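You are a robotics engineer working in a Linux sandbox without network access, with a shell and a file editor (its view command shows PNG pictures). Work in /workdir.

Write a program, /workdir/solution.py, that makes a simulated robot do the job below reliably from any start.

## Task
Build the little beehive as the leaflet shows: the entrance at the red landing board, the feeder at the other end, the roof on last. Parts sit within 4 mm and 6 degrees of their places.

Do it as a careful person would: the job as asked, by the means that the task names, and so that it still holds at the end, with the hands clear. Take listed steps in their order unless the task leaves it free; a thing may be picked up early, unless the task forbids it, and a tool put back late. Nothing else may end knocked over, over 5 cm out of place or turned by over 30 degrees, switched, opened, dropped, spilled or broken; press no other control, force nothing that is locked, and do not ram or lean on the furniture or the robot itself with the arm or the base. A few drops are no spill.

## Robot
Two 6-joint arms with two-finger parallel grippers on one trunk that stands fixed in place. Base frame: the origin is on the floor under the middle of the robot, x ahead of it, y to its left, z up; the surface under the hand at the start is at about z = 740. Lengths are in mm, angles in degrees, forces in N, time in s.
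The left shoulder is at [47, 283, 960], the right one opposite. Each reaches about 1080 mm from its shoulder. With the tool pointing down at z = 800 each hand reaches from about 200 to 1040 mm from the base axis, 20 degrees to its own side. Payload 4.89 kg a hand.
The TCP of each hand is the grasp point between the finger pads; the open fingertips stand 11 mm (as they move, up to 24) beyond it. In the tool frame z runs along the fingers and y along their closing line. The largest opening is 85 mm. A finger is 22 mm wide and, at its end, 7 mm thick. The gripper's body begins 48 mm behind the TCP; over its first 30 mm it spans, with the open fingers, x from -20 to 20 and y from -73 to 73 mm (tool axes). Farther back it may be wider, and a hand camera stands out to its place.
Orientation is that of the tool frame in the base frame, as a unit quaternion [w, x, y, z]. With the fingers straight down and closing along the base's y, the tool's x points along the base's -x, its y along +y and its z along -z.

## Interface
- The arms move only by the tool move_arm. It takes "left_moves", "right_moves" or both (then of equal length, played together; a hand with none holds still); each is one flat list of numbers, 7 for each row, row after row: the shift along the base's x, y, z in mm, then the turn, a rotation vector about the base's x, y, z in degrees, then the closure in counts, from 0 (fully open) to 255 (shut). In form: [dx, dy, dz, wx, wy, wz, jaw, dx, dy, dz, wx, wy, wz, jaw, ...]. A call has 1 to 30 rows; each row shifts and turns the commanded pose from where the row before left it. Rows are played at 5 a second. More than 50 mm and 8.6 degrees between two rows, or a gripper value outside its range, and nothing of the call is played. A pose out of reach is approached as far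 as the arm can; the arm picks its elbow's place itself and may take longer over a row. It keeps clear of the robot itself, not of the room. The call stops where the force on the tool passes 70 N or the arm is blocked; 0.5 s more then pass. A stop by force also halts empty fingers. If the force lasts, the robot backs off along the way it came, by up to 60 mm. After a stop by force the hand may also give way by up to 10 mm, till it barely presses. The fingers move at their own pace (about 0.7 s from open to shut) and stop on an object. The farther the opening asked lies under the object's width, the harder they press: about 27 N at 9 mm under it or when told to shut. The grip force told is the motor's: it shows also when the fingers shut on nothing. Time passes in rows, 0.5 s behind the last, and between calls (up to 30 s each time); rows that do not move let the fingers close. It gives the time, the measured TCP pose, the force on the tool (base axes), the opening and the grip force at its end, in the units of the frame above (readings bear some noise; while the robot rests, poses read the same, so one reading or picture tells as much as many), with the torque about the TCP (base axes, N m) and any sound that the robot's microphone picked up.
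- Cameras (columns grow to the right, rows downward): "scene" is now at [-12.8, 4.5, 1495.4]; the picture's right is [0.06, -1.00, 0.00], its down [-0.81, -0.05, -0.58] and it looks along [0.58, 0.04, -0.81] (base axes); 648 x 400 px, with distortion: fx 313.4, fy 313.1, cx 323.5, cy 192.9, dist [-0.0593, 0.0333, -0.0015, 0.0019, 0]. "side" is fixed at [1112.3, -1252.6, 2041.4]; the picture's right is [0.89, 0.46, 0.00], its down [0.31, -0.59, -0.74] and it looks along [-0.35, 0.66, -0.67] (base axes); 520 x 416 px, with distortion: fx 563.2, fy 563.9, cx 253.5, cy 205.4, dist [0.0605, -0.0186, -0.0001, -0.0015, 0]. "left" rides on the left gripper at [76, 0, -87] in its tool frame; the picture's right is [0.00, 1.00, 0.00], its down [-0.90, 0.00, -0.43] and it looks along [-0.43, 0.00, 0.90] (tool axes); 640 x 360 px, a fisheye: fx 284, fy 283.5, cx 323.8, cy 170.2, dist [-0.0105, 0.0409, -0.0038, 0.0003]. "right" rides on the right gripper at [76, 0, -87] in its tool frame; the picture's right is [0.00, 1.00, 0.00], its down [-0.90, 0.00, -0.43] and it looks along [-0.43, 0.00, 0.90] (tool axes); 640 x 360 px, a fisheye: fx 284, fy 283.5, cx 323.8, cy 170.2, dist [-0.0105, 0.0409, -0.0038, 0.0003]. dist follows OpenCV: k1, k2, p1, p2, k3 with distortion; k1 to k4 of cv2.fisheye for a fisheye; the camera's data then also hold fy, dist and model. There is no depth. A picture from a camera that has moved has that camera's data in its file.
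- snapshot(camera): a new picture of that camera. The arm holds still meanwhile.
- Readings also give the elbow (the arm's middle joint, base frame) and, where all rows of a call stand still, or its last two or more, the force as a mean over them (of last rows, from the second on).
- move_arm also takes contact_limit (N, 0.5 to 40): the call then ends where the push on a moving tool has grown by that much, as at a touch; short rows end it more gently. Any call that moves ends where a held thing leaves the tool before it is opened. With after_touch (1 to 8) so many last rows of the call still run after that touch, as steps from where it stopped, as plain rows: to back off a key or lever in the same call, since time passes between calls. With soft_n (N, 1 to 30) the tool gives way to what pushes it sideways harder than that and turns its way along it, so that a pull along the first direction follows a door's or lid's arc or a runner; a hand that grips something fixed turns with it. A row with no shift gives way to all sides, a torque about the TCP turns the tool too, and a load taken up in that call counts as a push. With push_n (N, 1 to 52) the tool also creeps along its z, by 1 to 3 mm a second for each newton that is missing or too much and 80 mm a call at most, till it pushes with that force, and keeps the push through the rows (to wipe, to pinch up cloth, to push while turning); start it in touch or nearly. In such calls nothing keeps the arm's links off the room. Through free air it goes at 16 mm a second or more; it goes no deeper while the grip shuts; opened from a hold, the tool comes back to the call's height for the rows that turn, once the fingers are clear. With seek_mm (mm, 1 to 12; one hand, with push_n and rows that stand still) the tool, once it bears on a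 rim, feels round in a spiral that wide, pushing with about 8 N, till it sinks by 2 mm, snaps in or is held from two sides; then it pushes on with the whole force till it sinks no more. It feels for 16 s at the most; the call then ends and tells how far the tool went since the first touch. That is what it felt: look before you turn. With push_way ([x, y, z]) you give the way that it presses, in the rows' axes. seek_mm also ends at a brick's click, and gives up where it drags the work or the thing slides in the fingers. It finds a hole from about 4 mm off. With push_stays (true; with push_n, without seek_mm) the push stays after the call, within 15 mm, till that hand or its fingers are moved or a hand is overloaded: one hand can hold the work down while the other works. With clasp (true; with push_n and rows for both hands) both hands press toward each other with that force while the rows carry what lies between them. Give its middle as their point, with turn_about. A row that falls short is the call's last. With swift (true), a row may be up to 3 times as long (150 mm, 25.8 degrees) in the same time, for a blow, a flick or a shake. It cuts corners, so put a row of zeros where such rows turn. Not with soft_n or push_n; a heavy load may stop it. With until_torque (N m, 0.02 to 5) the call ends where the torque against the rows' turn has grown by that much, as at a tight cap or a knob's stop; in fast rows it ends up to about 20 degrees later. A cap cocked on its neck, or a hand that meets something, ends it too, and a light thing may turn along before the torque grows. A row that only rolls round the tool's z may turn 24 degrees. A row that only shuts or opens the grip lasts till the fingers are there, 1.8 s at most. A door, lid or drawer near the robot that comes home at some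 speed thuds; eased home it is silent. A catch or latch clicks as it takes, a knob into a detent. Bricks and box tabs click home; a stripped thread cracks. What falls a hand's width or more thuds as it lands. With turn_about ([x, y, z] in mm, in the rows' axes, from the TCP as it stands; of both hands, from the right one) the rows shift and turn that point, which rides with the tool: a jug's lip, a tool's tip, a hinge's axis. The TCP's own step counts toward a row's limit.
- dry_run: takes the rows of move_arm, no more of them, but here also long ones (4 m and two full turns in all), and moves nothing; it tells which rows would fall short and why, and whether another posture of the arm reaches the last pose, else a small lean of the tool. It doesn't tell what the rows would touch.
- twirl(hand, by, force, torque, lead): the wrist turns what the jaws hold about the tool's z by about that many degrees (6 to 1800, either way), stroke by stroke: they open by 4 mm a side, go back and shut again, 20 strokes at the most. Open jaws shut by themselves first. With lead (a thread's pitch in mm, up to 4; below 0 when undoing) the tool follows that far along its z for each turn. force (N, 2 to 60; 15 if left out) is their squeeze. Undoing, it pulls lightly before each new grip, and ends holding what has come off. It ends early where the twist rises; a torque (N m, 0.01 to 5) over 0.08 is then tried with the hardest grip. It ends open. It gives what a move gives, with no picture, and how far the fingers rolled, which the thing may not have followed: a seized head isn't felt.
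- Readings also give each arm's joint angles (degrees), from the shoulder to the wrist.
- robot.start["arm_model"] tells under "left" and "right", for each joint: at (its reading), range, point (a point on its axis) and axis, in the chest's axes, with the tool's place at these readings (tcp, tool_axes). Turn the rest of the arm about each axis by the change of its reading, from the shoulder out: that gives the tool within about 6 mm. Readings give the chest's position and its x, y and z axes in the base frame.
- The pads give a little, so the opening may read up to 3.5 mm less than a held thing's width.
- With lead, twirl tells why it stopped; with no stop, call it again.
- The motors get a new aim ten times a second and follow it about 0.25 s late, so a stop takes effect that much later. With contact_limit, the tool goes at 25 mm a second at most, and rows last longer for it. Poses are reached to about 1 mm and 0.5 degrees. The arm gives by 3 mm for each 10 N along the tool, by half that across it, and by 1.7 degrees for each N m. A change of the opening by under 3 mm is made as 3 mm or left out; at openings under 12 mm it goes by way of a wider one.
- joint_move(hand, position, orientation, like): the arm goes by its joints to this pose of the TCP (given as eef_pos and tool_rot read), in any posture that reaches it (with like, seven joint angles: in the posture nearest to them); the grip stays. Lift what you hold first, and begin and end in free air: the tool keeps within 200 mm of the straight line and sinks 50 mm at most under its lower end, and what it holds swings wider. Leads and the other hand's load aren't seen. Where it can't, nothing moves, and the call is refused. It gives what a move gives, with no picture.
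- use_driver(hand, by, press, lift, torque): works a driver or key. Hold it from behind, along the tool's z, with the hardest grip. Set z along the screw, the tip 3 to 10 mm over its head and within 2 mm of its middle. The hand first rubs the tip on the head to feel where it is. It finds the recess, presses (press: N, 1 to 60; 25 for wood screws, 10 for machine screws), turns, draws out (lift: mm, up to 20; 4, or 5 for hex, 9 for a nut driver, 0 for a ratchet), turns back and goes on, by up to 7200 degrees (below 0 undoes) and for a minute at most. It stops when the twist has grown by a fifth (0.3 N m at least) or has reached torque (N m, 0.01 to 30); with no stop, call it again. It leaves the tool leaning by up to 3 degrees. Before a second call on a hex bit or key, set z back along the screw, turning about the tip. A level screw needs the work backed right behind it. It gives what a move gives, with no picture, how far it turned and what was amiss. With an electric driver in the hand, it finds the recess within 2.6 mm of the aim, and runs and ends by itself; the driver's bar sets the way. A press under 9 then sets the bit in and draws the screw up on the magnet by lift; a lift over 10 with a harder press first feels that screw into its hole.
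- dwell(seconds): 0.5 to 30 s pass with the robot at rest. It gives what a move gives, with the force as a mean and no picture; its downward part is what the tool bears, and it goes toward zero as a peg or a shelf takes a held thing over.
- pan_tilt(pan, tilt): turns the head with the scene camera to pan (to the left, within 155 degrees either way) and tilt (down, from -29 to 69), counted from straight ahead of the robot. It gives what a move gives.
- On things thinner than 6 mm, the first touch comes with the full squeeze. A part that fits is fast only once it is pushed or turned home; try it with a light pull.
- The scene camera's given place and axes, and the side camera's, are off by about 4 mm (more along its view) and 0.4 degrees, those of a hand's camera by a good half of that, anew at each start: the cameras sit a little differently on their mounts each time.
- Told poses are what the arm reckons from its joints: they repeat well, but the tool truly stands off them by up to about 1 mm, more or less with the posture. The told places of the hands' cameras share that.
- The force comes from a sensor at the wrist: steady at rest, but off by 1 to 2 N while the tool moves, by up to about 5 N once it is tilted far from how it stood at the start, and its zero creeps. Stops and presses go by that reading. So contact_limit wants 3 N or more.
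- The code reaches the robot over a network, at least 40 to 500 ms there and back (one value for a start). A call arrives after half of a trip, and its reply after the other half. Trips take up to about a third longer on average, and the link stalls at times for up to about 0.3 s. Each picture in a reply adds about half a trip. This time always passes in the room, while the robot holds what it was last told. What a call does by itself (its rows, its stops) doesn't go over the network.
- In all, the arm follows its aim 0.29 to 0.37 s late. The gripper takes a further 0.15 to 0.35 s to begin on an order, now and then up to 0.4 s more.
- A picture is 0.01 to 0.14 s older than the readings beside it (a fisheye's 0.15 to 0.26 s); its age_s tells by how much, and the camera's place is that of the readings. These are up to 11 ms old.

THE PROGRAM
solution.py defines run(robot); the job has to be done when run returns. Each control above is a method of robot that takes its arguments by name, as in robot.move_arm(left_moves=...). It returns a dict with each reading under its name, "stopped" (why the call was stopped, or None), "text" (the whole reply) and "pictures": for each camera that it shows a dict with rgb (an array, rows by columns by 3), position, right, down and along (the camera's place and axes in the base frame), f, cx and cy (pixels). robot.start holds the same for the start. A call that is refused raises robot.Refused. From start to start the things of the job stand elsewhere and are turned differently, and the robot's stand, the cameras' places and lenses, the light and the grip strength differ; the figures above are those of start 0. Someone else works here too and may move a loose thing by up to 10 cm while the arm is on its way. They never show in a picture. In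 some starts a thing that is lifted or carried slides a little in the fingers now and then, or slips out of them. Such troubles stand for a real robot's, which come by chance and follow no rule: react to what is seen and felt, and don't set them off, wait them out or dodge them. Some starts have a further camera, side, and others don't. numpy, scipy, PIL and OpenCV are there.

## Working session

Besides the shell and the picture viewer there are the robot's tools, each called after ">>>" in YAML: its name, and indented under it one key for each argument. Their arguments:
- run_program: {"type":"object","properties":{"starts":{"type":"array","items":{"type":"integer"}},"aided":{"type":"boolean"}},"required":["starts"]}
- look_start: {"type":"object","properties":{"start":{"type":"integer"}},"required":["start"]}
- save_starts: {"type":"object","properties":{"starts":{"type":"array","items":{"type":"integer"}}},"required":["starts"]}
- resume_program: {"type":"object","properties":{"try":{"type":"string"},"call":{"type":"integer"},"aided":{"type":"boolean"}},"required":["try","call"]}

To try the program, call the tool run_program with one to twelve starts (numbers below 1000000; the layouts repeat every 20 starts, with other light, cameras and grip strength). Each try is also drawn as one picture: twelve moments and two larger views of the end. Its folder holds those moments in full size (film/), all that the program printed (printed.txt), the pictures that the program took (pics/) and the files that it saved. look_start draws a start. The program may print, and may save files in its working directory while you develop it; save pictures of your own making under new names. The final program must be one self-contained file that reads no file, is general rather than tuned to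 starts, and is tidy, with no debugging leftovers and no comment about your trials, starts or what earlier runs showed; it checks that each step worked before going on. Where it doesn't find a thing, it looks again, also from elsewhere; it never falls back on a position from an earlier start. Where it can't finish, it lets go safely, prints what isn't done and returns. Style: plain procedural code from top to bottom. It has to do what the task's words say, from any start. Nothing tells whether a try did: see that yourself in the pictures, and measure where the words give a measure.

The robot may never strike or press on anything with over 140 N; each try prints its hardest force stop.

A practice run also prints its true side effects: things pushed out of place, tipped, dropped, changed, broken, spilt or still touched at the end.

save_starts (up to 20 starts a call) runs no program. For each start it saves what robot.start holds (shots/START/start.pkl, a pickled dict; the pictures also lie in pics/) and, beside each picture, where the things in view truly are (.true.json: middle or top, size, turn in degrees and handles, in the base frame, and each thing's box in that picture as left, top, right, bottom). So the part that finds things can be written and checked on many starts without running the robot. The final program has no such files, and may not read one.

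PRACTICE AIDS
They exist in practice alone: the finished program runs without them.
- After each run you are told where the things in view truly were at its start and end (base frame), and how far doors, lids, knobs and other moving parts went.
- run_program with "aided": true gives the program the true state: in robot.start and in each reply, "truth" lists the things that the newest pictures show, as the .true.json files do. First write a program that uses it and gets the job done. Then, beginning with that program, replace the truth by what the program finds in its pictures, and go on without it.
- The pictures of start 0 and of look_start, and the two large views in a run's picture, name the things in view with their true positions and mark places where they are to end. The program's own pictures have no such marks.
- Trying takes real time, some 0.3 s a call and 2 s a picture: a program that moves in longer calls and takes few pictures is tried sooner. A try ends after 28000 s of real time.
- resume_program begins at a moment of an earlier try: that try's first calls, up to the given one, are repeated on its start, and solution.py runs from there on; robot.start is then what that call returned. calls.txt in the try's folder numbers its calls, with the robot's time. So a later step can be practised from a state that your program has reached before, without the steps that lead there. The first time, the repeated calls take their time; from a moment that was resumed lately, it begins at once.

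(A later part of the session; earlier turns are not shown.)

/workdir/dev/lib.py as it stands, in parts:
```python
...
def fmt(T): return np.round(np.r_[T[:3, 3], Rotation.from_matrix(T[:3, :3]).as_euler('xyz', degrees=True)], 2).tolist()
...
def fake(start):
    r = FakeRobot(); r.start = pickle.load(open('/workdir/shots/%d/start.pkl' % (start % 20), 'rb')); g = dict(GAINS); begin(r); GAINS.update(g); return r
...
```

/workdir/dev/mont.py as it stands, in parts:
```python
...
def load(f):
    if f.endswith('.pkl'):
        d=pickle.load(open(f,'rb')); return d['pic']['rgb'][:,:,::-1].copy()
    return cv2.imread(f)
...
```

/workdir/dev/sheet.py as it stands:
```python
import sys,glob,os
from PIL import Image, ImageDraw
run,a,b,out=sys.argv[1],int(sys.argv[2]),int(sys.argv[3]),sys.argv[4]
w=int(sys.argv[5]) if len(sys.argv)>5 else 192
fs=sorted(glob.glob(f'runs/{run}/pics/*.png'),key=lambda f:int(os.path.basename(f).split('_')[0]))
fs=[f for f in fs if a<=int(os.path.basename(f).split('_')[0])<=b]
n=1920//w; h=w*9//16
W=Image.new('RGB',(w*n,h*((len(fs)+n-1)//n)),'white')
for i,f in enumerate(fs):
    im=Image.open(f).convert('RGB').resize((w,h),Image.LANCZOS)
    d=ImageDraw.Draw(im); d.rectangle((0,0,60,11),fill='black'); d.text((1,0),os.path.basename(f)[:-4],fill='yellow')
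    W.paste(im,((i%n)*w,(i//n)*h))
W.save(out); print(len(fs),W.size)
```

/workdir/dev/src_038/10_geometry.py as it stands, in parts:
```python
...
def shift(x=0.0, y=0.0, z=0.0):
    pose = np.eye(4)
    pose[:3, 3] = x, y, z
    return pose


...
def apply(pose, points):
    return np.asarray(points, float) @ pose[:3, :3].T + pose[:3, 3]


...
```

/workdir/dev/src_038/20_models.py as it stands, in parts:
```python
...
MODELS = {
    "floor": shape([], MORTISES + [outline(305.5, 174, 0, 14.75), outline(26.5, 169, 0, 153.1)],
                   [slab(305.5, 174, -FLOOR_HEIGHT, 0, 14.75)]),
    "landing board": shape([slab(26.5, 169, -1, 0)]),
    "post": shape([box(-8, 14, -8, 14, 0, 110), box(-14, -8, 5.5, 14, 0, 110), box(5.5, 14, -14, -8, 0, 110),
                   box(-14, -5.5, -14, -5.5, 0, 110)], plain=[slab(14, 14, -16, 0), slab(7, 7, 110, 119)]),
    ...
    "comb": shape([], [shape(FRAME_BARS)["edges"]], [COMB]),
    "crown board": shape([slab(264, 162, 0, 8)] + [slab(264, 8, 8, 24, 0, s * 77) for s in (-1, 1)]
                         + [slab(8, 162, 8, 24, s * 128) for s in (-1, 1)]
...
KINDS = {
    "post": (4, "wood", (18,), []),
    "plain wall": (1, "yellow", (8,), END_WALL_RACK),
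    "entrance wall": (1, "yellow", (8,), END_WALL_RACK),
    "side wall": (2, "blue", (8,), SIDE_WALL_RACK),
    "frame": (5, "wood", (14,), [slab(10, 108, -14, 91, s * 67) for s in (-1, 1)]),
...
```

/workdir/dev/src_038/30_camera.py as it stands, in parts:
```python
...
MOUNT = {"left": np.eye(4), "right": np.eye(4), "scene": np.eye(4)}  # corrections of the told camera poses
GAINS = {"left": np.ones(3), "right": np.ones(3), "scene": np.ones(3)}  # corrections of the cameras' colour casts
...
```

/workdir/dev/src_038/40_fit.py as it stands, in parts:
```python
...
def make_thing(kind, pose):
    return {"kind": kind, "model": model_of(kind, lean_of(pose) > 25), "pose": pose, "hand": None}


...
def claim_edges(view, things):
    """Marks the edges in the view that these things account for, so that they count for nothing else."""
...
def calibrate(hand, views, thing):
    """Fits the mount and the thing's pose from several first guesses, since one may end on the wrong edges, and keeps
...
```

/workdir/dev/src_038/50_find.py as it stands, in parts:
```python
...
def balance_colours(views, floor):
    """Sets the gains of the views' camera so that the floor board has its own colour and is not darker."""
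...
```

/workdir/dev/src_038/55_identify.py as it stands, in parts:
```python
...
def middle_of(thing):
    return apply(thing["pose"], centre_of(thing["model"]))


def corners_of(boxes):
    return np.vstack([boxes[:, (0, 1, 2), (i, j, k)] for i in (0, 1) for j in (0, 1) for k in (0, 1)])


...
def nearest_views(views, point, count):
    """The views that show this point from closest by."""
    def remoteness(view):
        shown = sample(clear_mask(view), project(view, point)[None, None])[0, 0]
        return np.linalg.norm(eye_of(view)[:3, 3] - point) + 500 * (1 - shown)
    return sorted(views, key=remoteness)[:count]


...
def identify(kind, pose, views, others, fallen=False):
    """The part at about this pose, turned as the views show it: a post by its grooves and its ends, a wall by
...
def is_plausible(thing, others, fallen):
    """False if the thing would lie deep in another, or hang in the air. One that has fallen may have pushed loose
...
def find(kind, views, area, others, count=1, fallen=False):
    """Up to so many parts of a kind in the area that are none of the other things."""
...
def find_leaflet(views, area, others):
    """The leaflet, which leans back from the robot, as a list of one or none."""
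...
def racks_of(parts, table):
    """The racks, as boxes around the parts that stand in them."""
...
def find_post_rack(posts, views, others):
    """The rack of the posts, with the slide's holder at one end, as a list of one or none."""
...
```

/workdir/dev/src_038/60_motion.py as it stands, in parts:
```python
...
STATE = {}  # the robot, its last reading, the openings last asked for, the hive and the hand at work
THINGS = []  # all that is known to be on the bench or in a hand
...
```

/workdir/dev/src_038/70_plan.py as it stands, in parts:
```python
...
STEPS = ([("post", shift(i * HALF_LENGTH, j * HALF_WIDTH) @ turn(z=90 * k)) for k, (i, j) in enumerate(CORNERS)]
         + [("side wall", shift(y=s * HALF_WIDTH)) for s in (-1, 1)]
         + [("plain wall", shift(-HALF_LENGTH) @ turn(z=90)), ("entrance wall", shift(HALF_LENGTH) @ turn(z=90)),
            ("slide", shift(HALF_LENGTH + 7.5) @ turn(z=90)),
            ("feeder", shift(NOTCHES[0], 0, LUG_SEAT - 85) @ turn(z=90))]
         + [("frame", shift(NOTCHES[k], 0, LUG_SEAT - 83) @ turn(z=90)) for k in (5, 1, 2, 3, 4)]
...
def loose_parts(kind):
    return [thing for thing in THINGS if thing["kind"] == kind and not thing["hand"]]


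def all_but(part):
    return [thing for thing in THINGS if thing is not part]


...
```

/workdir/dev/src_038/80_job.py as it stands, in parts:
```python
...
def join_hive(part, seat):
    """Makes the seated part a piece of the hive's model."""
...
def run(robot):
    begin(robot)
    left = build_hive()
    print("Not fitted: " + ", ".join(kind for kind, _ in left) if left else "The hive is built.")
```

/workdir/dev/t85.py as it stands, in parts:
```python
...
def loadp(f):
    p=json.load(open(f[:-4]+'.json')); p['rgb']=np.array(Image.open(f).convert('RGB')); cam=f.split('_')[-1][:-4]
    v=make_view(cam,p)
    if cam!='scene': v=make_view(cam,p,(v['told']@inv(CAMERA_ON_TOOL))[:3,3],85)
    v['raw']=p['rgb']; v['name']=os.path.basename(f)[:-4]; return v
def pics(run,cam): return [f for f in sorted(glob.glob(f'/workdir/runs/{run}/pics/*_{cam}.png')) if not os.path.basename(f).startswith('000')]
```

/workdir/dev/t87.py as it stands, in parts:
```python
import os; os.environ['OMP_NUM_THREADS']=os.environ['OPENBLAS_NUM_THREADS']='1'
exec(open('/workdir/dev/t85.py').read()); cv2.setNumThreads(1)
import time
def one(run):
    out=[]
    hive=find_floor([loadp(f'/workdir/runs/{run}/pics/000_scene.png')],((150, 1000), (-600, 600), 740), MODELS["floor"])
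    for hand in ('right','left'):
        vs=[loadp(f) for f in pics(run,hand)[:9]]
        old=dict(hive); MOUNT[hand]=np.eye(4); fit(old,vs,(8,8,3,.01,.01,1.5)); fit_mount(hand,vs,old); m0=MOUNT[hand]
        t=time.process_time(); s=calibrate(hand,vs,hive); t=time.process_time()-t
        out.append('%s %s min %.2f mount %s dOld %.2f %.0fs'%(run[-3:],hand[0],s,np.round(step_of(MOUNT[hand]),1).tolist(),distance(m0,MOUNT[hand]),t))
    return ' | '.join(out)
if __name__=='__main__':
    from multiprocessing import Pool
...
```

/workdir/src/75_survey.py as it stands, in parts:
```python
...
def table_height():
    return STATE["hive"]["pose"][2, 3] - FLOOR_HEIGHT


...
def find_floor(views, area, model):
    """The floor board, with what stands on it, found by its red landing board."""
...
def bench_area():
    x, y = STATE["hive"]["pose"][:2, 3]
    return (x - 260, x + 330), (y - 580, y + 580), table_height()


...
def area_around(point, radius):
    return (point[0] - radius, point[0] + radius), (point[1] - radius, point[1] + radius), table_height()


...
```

```bash
cd /workdir && cat dev/t85.py | cut -c1-220; cat src/60_motion.py; sed -n 1,63p src/30_camera.py; nproc
```

```text
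exec(open('/workdir/dev/lib.py').read())
import json,os
from PIL import Image
def loadp(f):
    p=json.load(open(f[:-4]+'.json')); p['rgb']=np.array(Image.open(f).convert('RGB')); cam=f.split('_')[-1][:-4]
    v=make_view(cam,p)
    if cam!='scene': v=make_view(cam,p,(v['told']@inv(CAMERA_ON_TOOL))[:3,3],85)
    v['raw']=p['rgb']; v['name']=os.path.basename(f)[:-4]; return v
def pics(run,cam): return [f for f in sorted(glob.glob(f'/workdir/runs/{run}/pics/*_{cam}.png')) if not os.path.basename(f).startswith('000')]
# ---------------------------------------------------------------- moving the arms

HANDS = ("left", "right")
DOWN = turn(y=180)  # fingers down, the camera toward the robot
WIDEST = 85.3
STATE = {}  # the robot, its last reading, the openings last asked for, the hive and the hand at work
THINGS = []  # all that is known to be on the bench or in a hand


def call(name, **arguments):
    """Uses a control of the robot. Gives the reason if it was stopped or refused."""
    try:
        STATE["reading"] = getattr(STATE["robot"], name)(**arguments)
    except STATE["robot"].Refused as refusal:
        return str(refusal) or "refused"
    return STATE["reading"]["stopped"]


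def tool_pose(hand):
    w, x, y, z = STATE["reading"][hand + "_tool_rot"]
    pose = shift(*STATE["reading"][hand + "_eef_pos"])
    pose[:3, :3] = Rotation.from_quat([x, y, z, w]).as_matrix()
    return pose


def grip_width(hand):
    return STATE["reading"][hand + "_grip_width"]


def arm_posture(hand, joints):
    """The tool's pose, and the joints' points and axes, at these joint angles."""
    model, chest = STATE["robot"].start["arm_model"][hand], STATE["chest"]
    pose, points, axes = chest, [], []
    for angle, at, point, axis in zip(joints, model["at"], np.array(model["point"]), np.array(model["axis"])):
        points.append(apply(pose, point))
        axes.append(pose[:3, :3] @ axis)
        pose = pose @ shift(*point) @ turn(*(axis * (angle - at))) @ shift(*-point)
    tool = shift(*model["tcp"])
    tool[:3, :3] = Rotation.from_matrix(np.transpose(model["tool_axes"])).as_matrix()
    return pose @ tool, np.array(points), np.array(axes)


def joints_for(hand, goal):
    """The joint angles that give this tool pose in the arm's usual posture, or None."""
    model = STATE["robot"].start["arm_model"][hand]
    joints = vec(*model["at"])
    for _ in range(25):
        tool, points, axes = arm_posture(hand, joints)
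        miss = np.r_[goal[:3, 3] - tool[:3, 3], 300 * (goal[:3, 2] - tool[:3, 2])]
        if np.linalg.norm(miss) < 0.3:
            about = axes[-1] @ np.cross(tool[:3, 0], goal[:3, 0])
            joints[-1] = wrap(joints[-1] + np.degrees(np.arctan2(about, tool[:3, 0] @ goal[:3, 0])))
            return joints
        slopes = np.c_[np.cross(axes, tool[:3, 3] - points), 300 * np.cross(axes, tool[:3, 2])][:-1]
        step = np.degrees(np.linalg.solve(slopes @ slopes.T + 25 * np.eye(len(slopes)), slopes @ miss))
        joints[:-1] += step / max(1, np.abs(step).max() / 20)
    return None


def can_reach(hand, goal, obstacles=()):
    """True if the arm's joints allow this tool pose, and the obstacles leave its forearm and wrist room there."""
    joints = joints_for(hand, goal)
    if joints is None:
        return False
    low, high = np.transpose(STATE["robot"].start["arm_model"][hand]["range"])
    low[-2], high[-2] = 15, 165  # a straight wrist would flip over
    elbow, *wrist = arm_posture(hand, joints)[1][-4:-1]
    links = [(elbow, wrist[0] - elbow), (wrist[0], wrist[1] - wrist[0])]
    return ((((joints > low + 1.5) & (joints < high - 1.5)) | (low == high)).all()
            and all(clearance(shift(*start), MODELS["joint"]["boxes"], obstacles, way) > 0 for start, way in links))


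def route(hand, start, goal, step=40.0):
    """Poses along a straight line, eased at both ends. Large turns go the way that the wrist's range allows."""
    way, spin = goal[:3, 3] - start[:3, 3], step_of(goal @ inv(start))[3:]
    parts = np.linspace(0, 1, 41)
    turns = [turn(*(spin * part)) @ start for part in parts]
    first, last = (joints_for(hand, pose) if np.linalg.norm(spin) > 10 else None for pose in (start, goal))
    if first is not None and last is not None:
        turns = [arm_posture(hand, first + (last - first) * part)[0] for part in parts]
    turns = Rotation.from_matrix([pose[:3, :3] for pose in [start] + turns[1:-1] + [goal]])
    angle = np.degrees((turns[1:] * turns[:-1].inv()).magnitude()).max() * (len(parts) - 1)
    count = int(np.ceil(max(np.linalg.norm(way) / step, angle / 7.5, 1e-6)))
    pace = np.r_[0.5, np.ones(count), 0.4] if count > 1 else np.ones(1)
    along = np.minimum(np.cumsum(pace) / pace.sum(), 1)
    poses = [shift(*(start[:3, 3] + way * part)) for part in along]
    for pose, axes in zip(poses, Slerp(parts, turns)(along).as_matrix()):
        pose[:3, :3] = axes
    return poses


def rows_through(hand, poses):
    """The argument of move_arm or dry_run that takes the tool from where it is through these poses."""
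    jaw = np.clip(round(255 * (1 - STATE["opening"][hand] / WIDEST)), 0, 255)
    rows = [np.r_[after[:3, 3] - before[:3, 3], step_of(after @ inv(before))[3:], jaw]
            for before, after in zip([tool_pose(hand)] + poses, poses)]
    return {hand + "_moves": np.ravel(rows).tolist()}


def play(hand, poses, opening=None, **options):
    """Moves the tool through these poses, one for each row. Gives the reason if it didn't get there."""
    if opening is not None:
        STATE["opening"][hand] = opening
    for first in range(0, len(poses), 30):
        stretch = poses[first:first + 30]
        stopped = call("move_arm", **rows_through(hand, stretch), **options)
        if stopped or distance(tool_pose(hand), stretch[-1]) > 4:
            return stopped or "fell short"
    return None


def move(hand, goals, step=40.0, rest=0, opening=None, **options):
    """Moves straight from goal to goal, then rests for so many rows."""
    poses = [tool_pose(hand)]
    for goal in goals:
        if np.abs(step_of(inv(poses[-1]) @ goal)).max() > 0.01:
            poses += route(hand, poses[-1], goal, step)
    return play(hand, poses[1:] + poses[-1:] * rest, opening, **options)


def set_jaws(hand, opening):
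    move(hand, [], rest=4, opening=opening)


def held_by(hand):
    return next((thing for thing in THINGS if thing["hand"] == hand), None)


def clearance(pose, boxes, things, sweep=(0, 0, 0), enough=30.0):
    """The least gap between boxes at a pose, moving by the sweep, and the things that stand on the bench."""
    sweep, least = vec(*sweep), enough
    radius = np.linalg.norm(np.abs(boxes).max((0, 2))) + np.linalg.norm(sweep) / 2
    for thing in things:
        others, middle = thing["model"]["boxes"], apply(inv(thing["pose"]), [pose[:3, 3] + sweep / 2])
        if not thing["hand"] and depth_outside(others, middle)[0] < radius + least:
            least = min(least, separation(pose, boxes, thing["pose"], others, sweep))
    return least


def room_around(hand, pose, sweep=(0, 0, 0)):
    """The least gap between the bench's things and the hand with its load."""
    gap, load = clearance(pose, hand_boxes(grip_width(hand)), THINGS, sweep), held_by(hand)
    return min(gap, clearance(pose @ load["pose"], load["model"]["boxes"], THINGS, sweep)) if load else gap


def at_height(pose, z):
    return shift(z=z - pose[2, 3]) @ pose


def cruising_height(hand, start, goal):
    """The height at which the hand and its load clear all that is known between these poses."""
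    across = route(hand, start, goal, 25)
    for height in max(start[2, 3], goal[2, 3]) + np.arange(0, 300, 20):
        if all(room_around(hand, at_height(pose, height)) > 20 for pose in across):
            break
    return height


def shoulder_at(hand, pose):
    """The housing of the arm's shoulder with the tool at this pose, as a list of one or none."""
    joints = joints_for(hand, pose)
    if joints is None:
        return []
    inner, outer = arm_posture(hand, joints)[1][:2]
    return [make_thing("shoulder", shift(*outer) @ turn(z=np.degrees(np.arctan2(*(outer - inner)[1::-1]))))]


def way_out(hand, pose):
    """The stops from this pose to one from which the hand's load can rise past the arm's own shoulder."""
    load, outer = held_by(hand), pose
    while load and clearance(outer @ load["pose"], load["model"]["boxes"], shoulder_at(hand, outer), (0, 0, 250)) < 30:
        outer = shift(20) @ outer
    if outer is pose:
        return [pose]
    height = cruising_height(hand, pose, outer)
    return [pose, at_height(pose, height), at_height(outer, height)]


def within_reach(hand, pose):
    """The pose, drawn toward the shoulder if the arm doesn't reach that far."""
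    shoulder = apply(STATE["chest"], STATE["robot"].start["arm_model"][hand]["point"][0])
    inward = unit((shoulder - pose[:3, 3]) * vec(1, 1, 0))
    drawn = [shift(*(inward * way)) @ pose for way in range(0, 200, 20)]
    return next((nearer for nearer in drawn if can_reach(hand, nearer)), pose)


def travel(hand, goal, opening=None, rest=3):
    """Goes up, across and down to the goal, clear of all that is known."""
    first, last = way_out(hand, tool_pose(hand)), way_out(hand, goal)[::-1]
    height = cruising_height(hand, first[-1], last[0])
    across = [within_reach(hand, at_height(pose, height)) for pose in (first[-1], last[0])]
    return move(hand, first + across + last, 45, rest, opening)


def with_room(pose, boxes):
    """The pose, raised as far as these boxes on it need to have room."""
    for up in range(0, 300, 15):
        if clearance(shift(z=up) @ pose, boxes, THINGS, (0, 0, 200)) > 4:
            break
    return shift(z=up) @ pose


def way_is_clear(hand, start, end):
    """Asks the robot whether the hand gets to the start and on to the end without meeting a limit or the robot itself."""
    poses, height = [tool_pose(hand)], max(start[2, 3], end[2, 3]) + 150
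    for goal in (at_height(poses[0], height), at_height(start, height), start,
                 at_height(start, height), at_height(end, height), end):
        poses += route(hand, poses[-1], goal)[::-8][::-1]
    return "fall short" not in STATE["robot"].dry_run(**rows_through(hand, poses[1:]))["text"]


def look(hand):
    """A view from the camera of a hand at rest."""
    picture = STATE["robot"].snapshot(camera=hand)["pictures"][hand]
    return make_view(hand, picture, STATE["reading"][hand + "_eef_pos"], grip_width(hand))


def begin(robot):
    STATE.update(robot=robot, reading=robot.start, chest=shift(*robot.start["chest position"]), working=None,
                 opening={hand: WIDEST for hand in HANDS})
    THINGS.clear()
    for camera in MOUNT:
        MOUNT[camera], GAINS[camera] = np.eye(4), np.ones(3)


# ---------------------------------------------------------------- cameras

CAMERA_ON_TOOL = shift(75.7, 0, -87) @ turn(z=90) @ turn(x=-25.5)
MOUNT = {"left": np.eye(4), "right": np.eye(4), "scene": np.eye(4)}  # corrections of the told camera poses
GAINS = {"left": np.ones(3), "right": np.ones(3), "scene": np.ones(3)}  # corrections of the cameras' colour casts


def make_view(camera, picture, tcp=None, opening=85.0):
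    """A picture made ready for measuring. A hand camera is placed by its tool, whose position is tcp."""
    axes = np.array([picture["right"], picture["down"], picture["along"]], float).T
    told, tool = shift(*picture["position"]), None
    told[:3, :3] = Rotation.from_matrix(axes).as_matrix()
    if tcp is not None:
        tool = told @ inv(CAMERA_ON_TOOL)
        tool[:3, 3] = tcp
        told = tool @ CAMERA_ON_TOOL
    rgb = cv2.GaussianBlur(picture["rgb"].astype(np.float32) / 255, (0, 0), 0.7)
    return {"camera": camera, "told": told, "tool": tool, "opening": opening, "rgb": rgb,
            "lab": cv2.cvtColor(rgb, cv2.COLOR_RGB2Lab) * np.float32([1, 1.3, 1.3]),
            "unclaimed": np.ones(rgb.shape[:2], np.float32),
            "focal": vec(picture["f"], picture.get("fy", picture["f"])),
            "centre": vec(picture["cx"], picture["cy"]),
            "dist": vec(*picture["dist"]), "fisheye": picture["model"] == "fisheye"}


def eye_of(view):
    return view["told"] @ MOUNT[view["camera"]]


def to_pixels(view, points):
    """The pixels of points given in the camera's own frame."""
    k = view["dist"]
    if view["fisheye"]:
        radius = np.hypot(points[..., 0], points[..., 1]) + 1e-9
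        angle = np.arctan2(radius, points[..., 2])
        a2 = np.minimum(angle, 1.5) ** 2
        flat = points[..., :2] * (angle * (1 + a2 * (k[0] + a2 * (k[1] + a2 * (k[2] + a2 * k[3])))) / radius)[..., None]
    else:
        x, y = (points[..., i] / np.maximum(points[..., 2], 1.0) for i in (0, 1))
        r2 = np.minimum(x * x + y * y, 3.0)
        radial = 1 + r2 * (k[0] + r2 * (k[1] + r2 * k[4]))
        flat = np.stack([x * radial + 2 * k[2] * x * y + k[3] * (r2 + 2 * x * x),
                         y * radial + 2 * k[3] * x * y + k[2] * (r2 + 2 * y * y)], -1)
    return flat * view["focal"] + view["centre"]


def project(view, points):
    return to_pixels(view, apply(inv(eye_of(view)), points))


def in_picture(view, pixels, margin=4):
    size = vec(*view["rgb"].shape[1::-1])
    inside = ((pixels > margin) & (pixels < size - 1 - margin)).all(-1)
    if view["fisheye"]:
        inside &= np.linalg.norm(pixels - view["centre"], axis=-1) < 1.06 * view["focal"][0]
    return inside


def sample(image, pixels):
    maps = pixels.astype(np.float32)
    return cv2.remap(image, maps[..., 0], maps[..., 1], cv2.INTER_LINEAR)


2
```

```bash
cd /workdir && sed -n 1,148p src/40_fit.py
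```

```text
# ---------------------------------------------------------------- fitting models to the edges in pictures
# A thing is a dict with its kind, its model and its pose; while "hand" is set, the pose is in that tool's frame.

CHANCE = 0.27  # the support that an edge sample finds by chance


def model_of(kind, toppled):
    """Some parts show more of their edges once they have toppled."""
    return MODELS.get("lying " + kind, MODELS[kind]) if toppled else MODELS[kind]


def make_thing(kind, pose):
    return {"kind": kind, "model": model_of(kind, lean_of(pose) > 25), "pose": pose, "hand": None}


def pose_in(view, thing):
    return view["tool"] @ thing["pose"] if thing["hand"] else thing["pose"]


def hidden(view, points, things):
    """Which points the things or the hand's own fingers hide in this view."""
    eye = eye_of(view)[:3, 3]
    solids = [(pose_in(view, t), t["model"]["boxes"]) for t in things if t["hand"] in (None, view["camera"])]
    if view["tool"] is not None:
        fingers = np.array(finger_boxes(view["opening"]) + HAND_BODY[:1] + HAND_BODY[2:5], float)
        solids.append((view["tool"], fingers + vec(-0.7, 0.7)))
    length = np.linalg.norm(points - eye, axis=1)
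    rays, covered = (points - eye) / length[:, None], np.zeros(len(points), bool)
    for pose, boxes in solids:
        start, turned = apply(inv(pose), eye), rays @ pose[:3, :3]
        bounds = np.array([[boxes[:, :, 0].min(0), boxes[:, :, 1].max(0)]]).transpose(0, 2, 1)
        near = ~covered & (first_hit(bounds, start, turned) < length)
        covered[near] = first_hit(boxes, start, turned[near]) < length[near]
    return covered


def edge_profiles(view, thing, others, reach):
    """The thing's visible edge samples, with the picture's edge strength across each of them."""
    pose, edges = pose_in(view, thing), thing["model"]["edges"]
    points = apply(pose, edges[:, :3])
    pixels = project(view, points)
    along = project(view, points + edges[:, 3:] @ pose[:3, :3].T) - pixels
    scale = view["focal"][0] / np.linalg.norm(points - eye_of(view)[:3, 3], axis=1)
    keep = in_picture(view, pixels) & (np.linalg.norm(along, axis=1) > 0.25 * scale)
    keep[keep] = ~hidden(view, points[keep], [thing] + [t for t in others if t is not thing])
    if keep.sum() < 3:
        return None
    pixels, along = pixels[keep], along[keep] / np.linalg.norm(along[keep], axis=1, keepdims=True)
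    normal = along[:, ::-1] * vec(-1, 1)
    across = np.arange(-reach - 1, reach + 1.1, 0.5)
    track = pixels[:, None] + across[None, :, None] * normal[:, None]
    colours = sum(sample(view["lab"], track + slip * along[:, None]) for slip in (-1.5, 0, 1.5)) / 3
    strength = np.linalg.norm(colours[:, 2:] - colours[:, :-2], axis=2)
    return {"view": view, "thing": thing, "local": edges[keep, :3], "axis": np.abs(edges[keep, 3:]).argmax(1),
            "pixels": pixels, "normal": normal, "across": across[1:-1], "strength": strength,
            "scale": scale[keep], "unclaimed": sample(view["unclaimed"], track[:, 2:-2])}


def edge_peaks(seen):
    """The sub-pixel places and the weights of the maxima of edge strength."""
    strength = seen["strength"]
    before, middle, after = strength[:, :-2], strength[:, 1:-1], strength[:, 2:]
    is_peak = (middle > before) & (middle >= after)
    bend = np.minimum(before - 2 * middle + after, -1e-6)
    seen["place"] = seen["across"][1:-1] + np.where(is_peak, 0.25 * (before - after) / bend, 0)
    seen["weight"] = is_peak * seen["unclaimed"] * middle ** 2 / (middle ** 2 + 2.0 ** 2) * middle / (middle + 4)


def edge_offsets(seen, pose, eye):
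    pixels = to_pixels(seen["view"], apply(inv(eye) @ pose, seen["local"]))
    return ((pixels - seen["pixels"]) * seen["normal"]).sum(1)


def offset_slopes(seen, pivot=None):
    """How the edge samples move across their edges for a step of the thing about a pivot, or else of the camera."""
    pose, eye = pose_in(seen["view"], seen["thing"]), eye_of(seen["view"])
    steps = [nudge(0.05 * row) for row in np.eye(6)]
    if pivot is None:
        return np.stack([edge_offsets(seen, pose, eye @ s) for s in steps], 1) / 0.05
    return np.stack([edge_offsets(seen, pose @ pivot @ s @ inv(pivot), eye) for s in steps], 1) / 0.05


def pull(seen, offsets, width):
    """For each sample, the way to its likeliest edge and the trust in it."""
    miss = seen["place"] - offsets[:, None]
    liking = seen["weight"] * np.exp(-0.5 * (miss / width) ** 2)
    best = liking.argmax(1)[:, None]
    return np.take_along_axis(miss, best, 1)[:, 0], np.take_along_axis(liking, best, 1)[:, 0]


def search_step(seens, spread, pivot):
    """The step, within about the spread, that lays the most samples on edges."""
    rng = np.random.default_rng(1)
    slopes = np.vstack([offset_slopes(s, pivot) for s in seens])
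    place, weight = (np.vstack([s[key] for s in seens]) for key in ("place", "weight"))
    chosen = rng.permutation(len(slopes))[:500]
    slopes, place, weight = slopes[chosen], place[chosen], weight[chosen]
    across = seens[0]["across"]
    steps, rows = np.zeros((1, 6)), np.arange(len(slopes))
    for width, size, count in ((2.0, 1.0, 3000), (1.5, 0.3, 1500), (1.0, 0.12, 1000), (0.8, 0.05, 600)):
        table = (weight[:, None] * np.exp(-0.5 * ((place[:, None] - across[None, :, None]) / width) ** 2)).max(2)
        table[:, [0, -1]] = 0
        parents = steps[rng.integers(len(steps), size=count)]
        steps = np.vstack([steps, parents + rng.normal(size=(count, 6)) * spread * size])
        cells = np.clip(np.rint((steps @ slopes.T - across[0]) * 2).astype(int), 0, len(across) - 1)
        score = table[rows, cells].mean(1) - 0.004 * ((steps / spread) ** 2).sum(1)
        steps = steps[np.argsort(-score)[:max(1, count // 60)]]
    return steps[0]


def gather(views, thing, others, reach):
    seens = [s for s in (edge_profiles(view, thing, others, reach) for view in views) if s]
    for seen in seens:
        edge_peaks(seen)
    return seens


def refine(step, so_far, spread, terms, width):
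    """Improves a step that draws samples onto their edges. The terms pair what was seen with its slopes; the spread
    holds the step, added to the way gone so far, back."""
    for _ in range(5):
        lhs, rhs = np.diag(spread ** -2), -(so_far + step) / spread ** 2
        for seen, slope in terms:
            miss, trust = pull(seen, slope @ step, width)
            lhs, rhs = lhs + (slope.T * trust) @ slope, rhs + (slope.T * trust) @ miss
        step = step + np.linalg.solve(lhs, rhs)
    return step


def fit(thing, views, spread, others=(), pivot=np.eye(4), search=True):
    """Moves the thing's pose onto the edges in the views. The spread tells how far off it may be, along and
    about the axes of the pivot, a frame on the thing. Gives for each visible sample how well it lies on an edge."""
    spread = np.maximum(vec(*spread), 1e-3)
    first = thing["pose"] @ pivot
    seens = gather(views, thing, others, 4)
    if seens and search:
        slopes = np.vstack([offset_slopes(s, pivot) for s in seens])
        reach = int(np.clip(2.5 * np.percentile(np.linalg.norm(slopes * spread, axis=1), 90), 4, 40))
        thing["pose"] = first @ nudge(search_step(gather(views, thing, others, reach), spread, pivot)) @ inv(pivot)
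    for width in (1.5, 1.0, 0.8):
        terms = [(seen, offset_slopes(seen, pivot)) for seen in gather(views, thing, others, 4)]
        if not terms:
            return np.zeros(1)
        step = refine(np.zeros(6), step_of(inv(first) @ thing["pose"] @ pivot), spread, terms, width)
        thing["pose"] = thing["pose"] @ pivot @ nudge(step) @ inv(pivot)
    return np.concatenate([pull(seen, slope @ step, 0.8)[1] for seen, slope in terms])
```

```bash
cd /workdir && cat > dev/t91.py <<'EOF'
import os; os.environ['OMP_NUM_THREADS']=os.environ['OPENBLAS_NUM_THREADS']='1'
exec(open('/workdir/dev/t85.py').read()); cv2.setNumThreads(1)
import time
def P(run,*ns): return [loadp(glob.glob(f'/workdir/runs/{run}/pics/{n:03d}_*.png')[0]) for n in ns]
def restore(run, steps):
    r=fake(int(run.split('start')[1])); cache=f'/workdir/dev/cache_{run}.pkl'
    if not os.path.exists(cache):
        hive=find_floor([loadp(f'/workdir/runs/{run}/pics/000_scene.png')],((150, 1000), (-600, 600), 740), MODELS["floor"])
        STATE['hive']=hive; THINGS.append(hive); views=[]
        for hand in ('right','left'):
            vs=[loadp(f) for f in pics(run,hand)[:9]]
            calibrate(hand,vs,hive); balance_colours(vs,hive); views+=vs[:4]+vs[5::2]
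        THINGS.append(make_thing("table", shift(z=table_height())))
        THINGS.extend(find_leaflet(views, bench_area(), THINGS))
        for kind, (count, *_) in KINDS.items():
            parts = find(kind, views, bench_area(), THINGS, count)
            THINGS.extend(parts + racks_of(parts, table_height()))
        THINGS.extend(find_post_rack(loose_parts("post"), views, THINGS))
        pickle.dump((list(THINGS),dict(MOUNT),dict(GAINS)),open(cache,'wb'))
    th,m,g=pickle.load(open(cache,'rb')); THINGS[:]=th; MOUNT.update(m); GAINS.update(g); STATE['hive']=THINGS[0]; STATE['working']='right'
    for kind,seat in STEPS[:steps]: join_hive(loose_parts(kind)[0],seat)
def show(t): return '%s %s m%.2f n%d'%(t['kind'],fmt(t['pose']),t['match'],t['samples'])
def replay(run, far, close):
    restore(run,15)
    old=loose_parts('crown board')[0]; print(run,'was',show(old)); THINGS[:]=all_but(old); kind='crown board'
    views=[claim_edges(v,THINGS) for v in P(run,*far)]
    t=time.process_time(); found=find(kind,views,area_around(old['pose'][:2,3],200),THINGS,3,True)
    for f in found: print(run,'guess',show(f))
    print('%.0f s'%(time.process_time()-t))
    guess=found[0]; middle=middle_of(guess)
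    views=[claim_edges(v,THINGS) for v in P(run,*close)]+nearest_views(views,middle,1)
    parts=[identify(kind,guess['pose'],views,THINGS,True)]+find(kind,views,area_around(middle,50),THINGS,1,True)
    parts=[identify(kind,p['pose'],views,THINGS,True) for p in parts]
    for p in parts: print(run,'close',show(p),'lowest',apply(p["pose"], corners_of(p["model"]["boxes"]))[:, 2].min()-table_height(),is_plausible(p,THINGS,True))
    pickle.dump(parts,open(f'/workdir/dev/parts_{run}.pkl','wb'))
if __name__=='__main__':
    if sys.argv[1]=='a': replay('040_start287',(423,426,428),(431,434,437))
    else: replay('040_start297',(427,429,431),(435,))
EOF
(python3 dev/t91.py a > dev/a.txt 2>&1 & python3 dev/t91.py b > dev/b.txt 2>&1; wait); cat dev/a.txt dev/b.txt; sed -n '375,440p' runs/040_start297/calls.txt | awk '{printf "%s:%s:%s ", $1, $2, substr($4,1,4)}'
```

```text
040_start287 was crown board [346.95, -425.72, 738.96, 0.06, -0.27, 93.55] m0.53 n1607
040_start287 guess crown board [371.92, -448.09, 763.25, 179.73, -0.16, 91.73] m0.70 n387
040_start287 guess crown board [381.57, -467.42, 824.79, 179.39, -6.61, -88.12] m0.26 n451
124 s
040_start287 close crown board [371.55, -447.52, 763.2, 179.82, 0.03, 91.71] m0.58 n514 lowest -0.7417263535546681 True
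040_start287 close crown board [371.55, -447.52, 763.19, 179.83, 0.03, 91.71] m0.58 n514 lowest -0.7349206221297209 True
040_start297 was crown board [355.79, -471.29, 738.52, -0.05, 0.05, 85.54] m0.65 n1398
040_start297 guess crown board [356.82, -460.68, 763.07, 179.95, 0.04, 85.43] m0.73 n361
040_start297 guess crown board [371.59, -418.45, 814.68, 176.6, -2.02, -94.36] m0.28 n450
131 s
040_start297 close crown board [356.51, -460.38, 762.78, 179.92, -0.0, 85.41] m0.68 n221 lowest -0.9710021252169554 True
040_start297 close crown board [356.51, -460.39, 762.78, 179.92, -0.0, 85.41] m0.68 n221 lowest -0.963549718608192 True
375:896.2:move 376:898.2:move 377:900.7:move 378:900.8:snap 379:906.2:move 380:906.3:snap 381:910.4:move 382:910.5:snap 383:914.6:move 384:914.6:snap 385:951.4:move 386:954.0:move 387:954.1:snap 388:955.4:move 389:956.7:move 390:958.0:move 391:989.1:move 392:990.4:move 393:991.6:move 394:1010.0:move 395:1011.2:move 396:1012.5:move 397:1030.7:move 398:1031.9:move 399:1032.9:move 400:1050.5:move 401:1051.5:move 402:1052.6:move 403:1071.0:move 404:1072.1:move 405:1073.1:move 406:1091.0:move 407:1094.5:join 408:1098.5:move 409:1098.6:snap 410:1102.6:move 411:1102.7:snap 412:1106.8:move 413:1106.9:snap 414:1143.7:move 415:1145.8:move 416:1145.9:snap 417:1150.6:move 418:1150.7:snap 419:1184.3:move 420:1184.4:snap 421:1188.4:move 422:1188.5:snap 423:1192.6:move 424:1192.7:snap 425:1229.5:move 426:1231.6:move 427:1231.7:snap 428:1236.2:move 429:1269.4:move 430:1269.5:dry_ 431:1269.7:dry_ 432:1269.8:dry_ 433:1270.0:dry_ 434:1270.1:dry_ 435:1270.2:dry_ 436:1270.4:dry_ 437:1270.5:dry_ 438:1270.7:dry_ 439:1270.8:dry_ 440:1271.0:dry_ 
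```

```bash
cd /workdir && cat dev/ed.py; sed -n '358,380p' runs/040_start287/calls.txt | awk '{printf "%s:%s:%s ", $1, $2, substr($4,1,4)}'; echo; sed -n '364,380p' runs/040_start297/calls.txt | awk '{printf "%s:%s:%s ", $1, $2, substr($4,1,4)}'; echo
python3 - <<'EOF'
import json
for r,ns in (('040_start287',(414,421,423)),('040_start297',(418,425,427,435))):
    for n in ns:
        p=json.load(open(f'/workdir/runs/{r}/pics/{n}_right.json')); print(r,n,p['position'],p['along'])
EOF
python3 dev/sheet.py 040_start290 0 9999 dev/s1.png 128;  python3 dev/sheet.py 040_start295 0 9999 dev/s2.png 160
```

```text
def sub(f, a, b):
    f='/workdir/src/'+f; s=open(f).read(); assert s.count(a)==1,(f,a,s.count(a)); open(f,'w').write(s.replace(a,b))
def func(f, name, new):
    """replace the def (up to the next top-level blank pair)"""
    f='/workdir/src/'+f; s=open(f).read(); i=s.index('def %s('%name); j=s.find('\n\n\n',i); j=len(s) if j<0 else j+3
    open(f,'w').write(s[:i]+(new.strip('\n')+'\n\n\n' if new else '')+s[j:])
358:884.3:move 359:887.7:move 360:887.9:snap 361:891.2:move 362:893.4:move 363:895.6:move 364:898.2:move 365:898.4:snap 366:899.9:dry_ 367:904.6:move 368:904.8:snap 369:907.4:move 370:909.6:move 371:912.2:move 372:914.6:move 373:916.6:move 374:918.5:move 375:918.7:snap 376:923.9:move 377:924.1:snap 378:928.2:move 379:928.4:snap 380:932.6:move 
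364:874.1:move 365:876.4:move 366:878.6:move 367:881.0:move 368:881.0:snap 369:882.5:dry_ 370:886.7:move 371:886.8:snap 372:889.3:move 373:891.5:move 374:894.1:move 375:896.2:move 376:898.2:move 377:900.7:move 378:900.8:snap 379:906.2:move 380:906.3:snap 
040_start287 414 [275.4, -482.1, 904.7] [0.4301, 0.0276, -0.9023]
040_start287 421 [295.6, -481.6, 1019.8] [0.4242, 0.0315, -0.905]
040_start287 423 [349.5, -495.1, 1146.6] [0.1483, 0.4026, -0.9032]
040_start297 418 [285.5, -413.8, 906.3] [0.4236, -0.0356, -0.9051]
040_start297 425 [314.6, -326.2, 1034.4] [0.4237, -0.0296, -0.9053]
040_start297 427 [360.4, -454.1, 1146.2] [0.1482, 0.4029, -0.9031]
040_start297 435 [462.7, -565.3, 939.8] [-0.5061, 0.5007, -0.7023]
205 (1920, 1008)
146 (1920, 1170)
```

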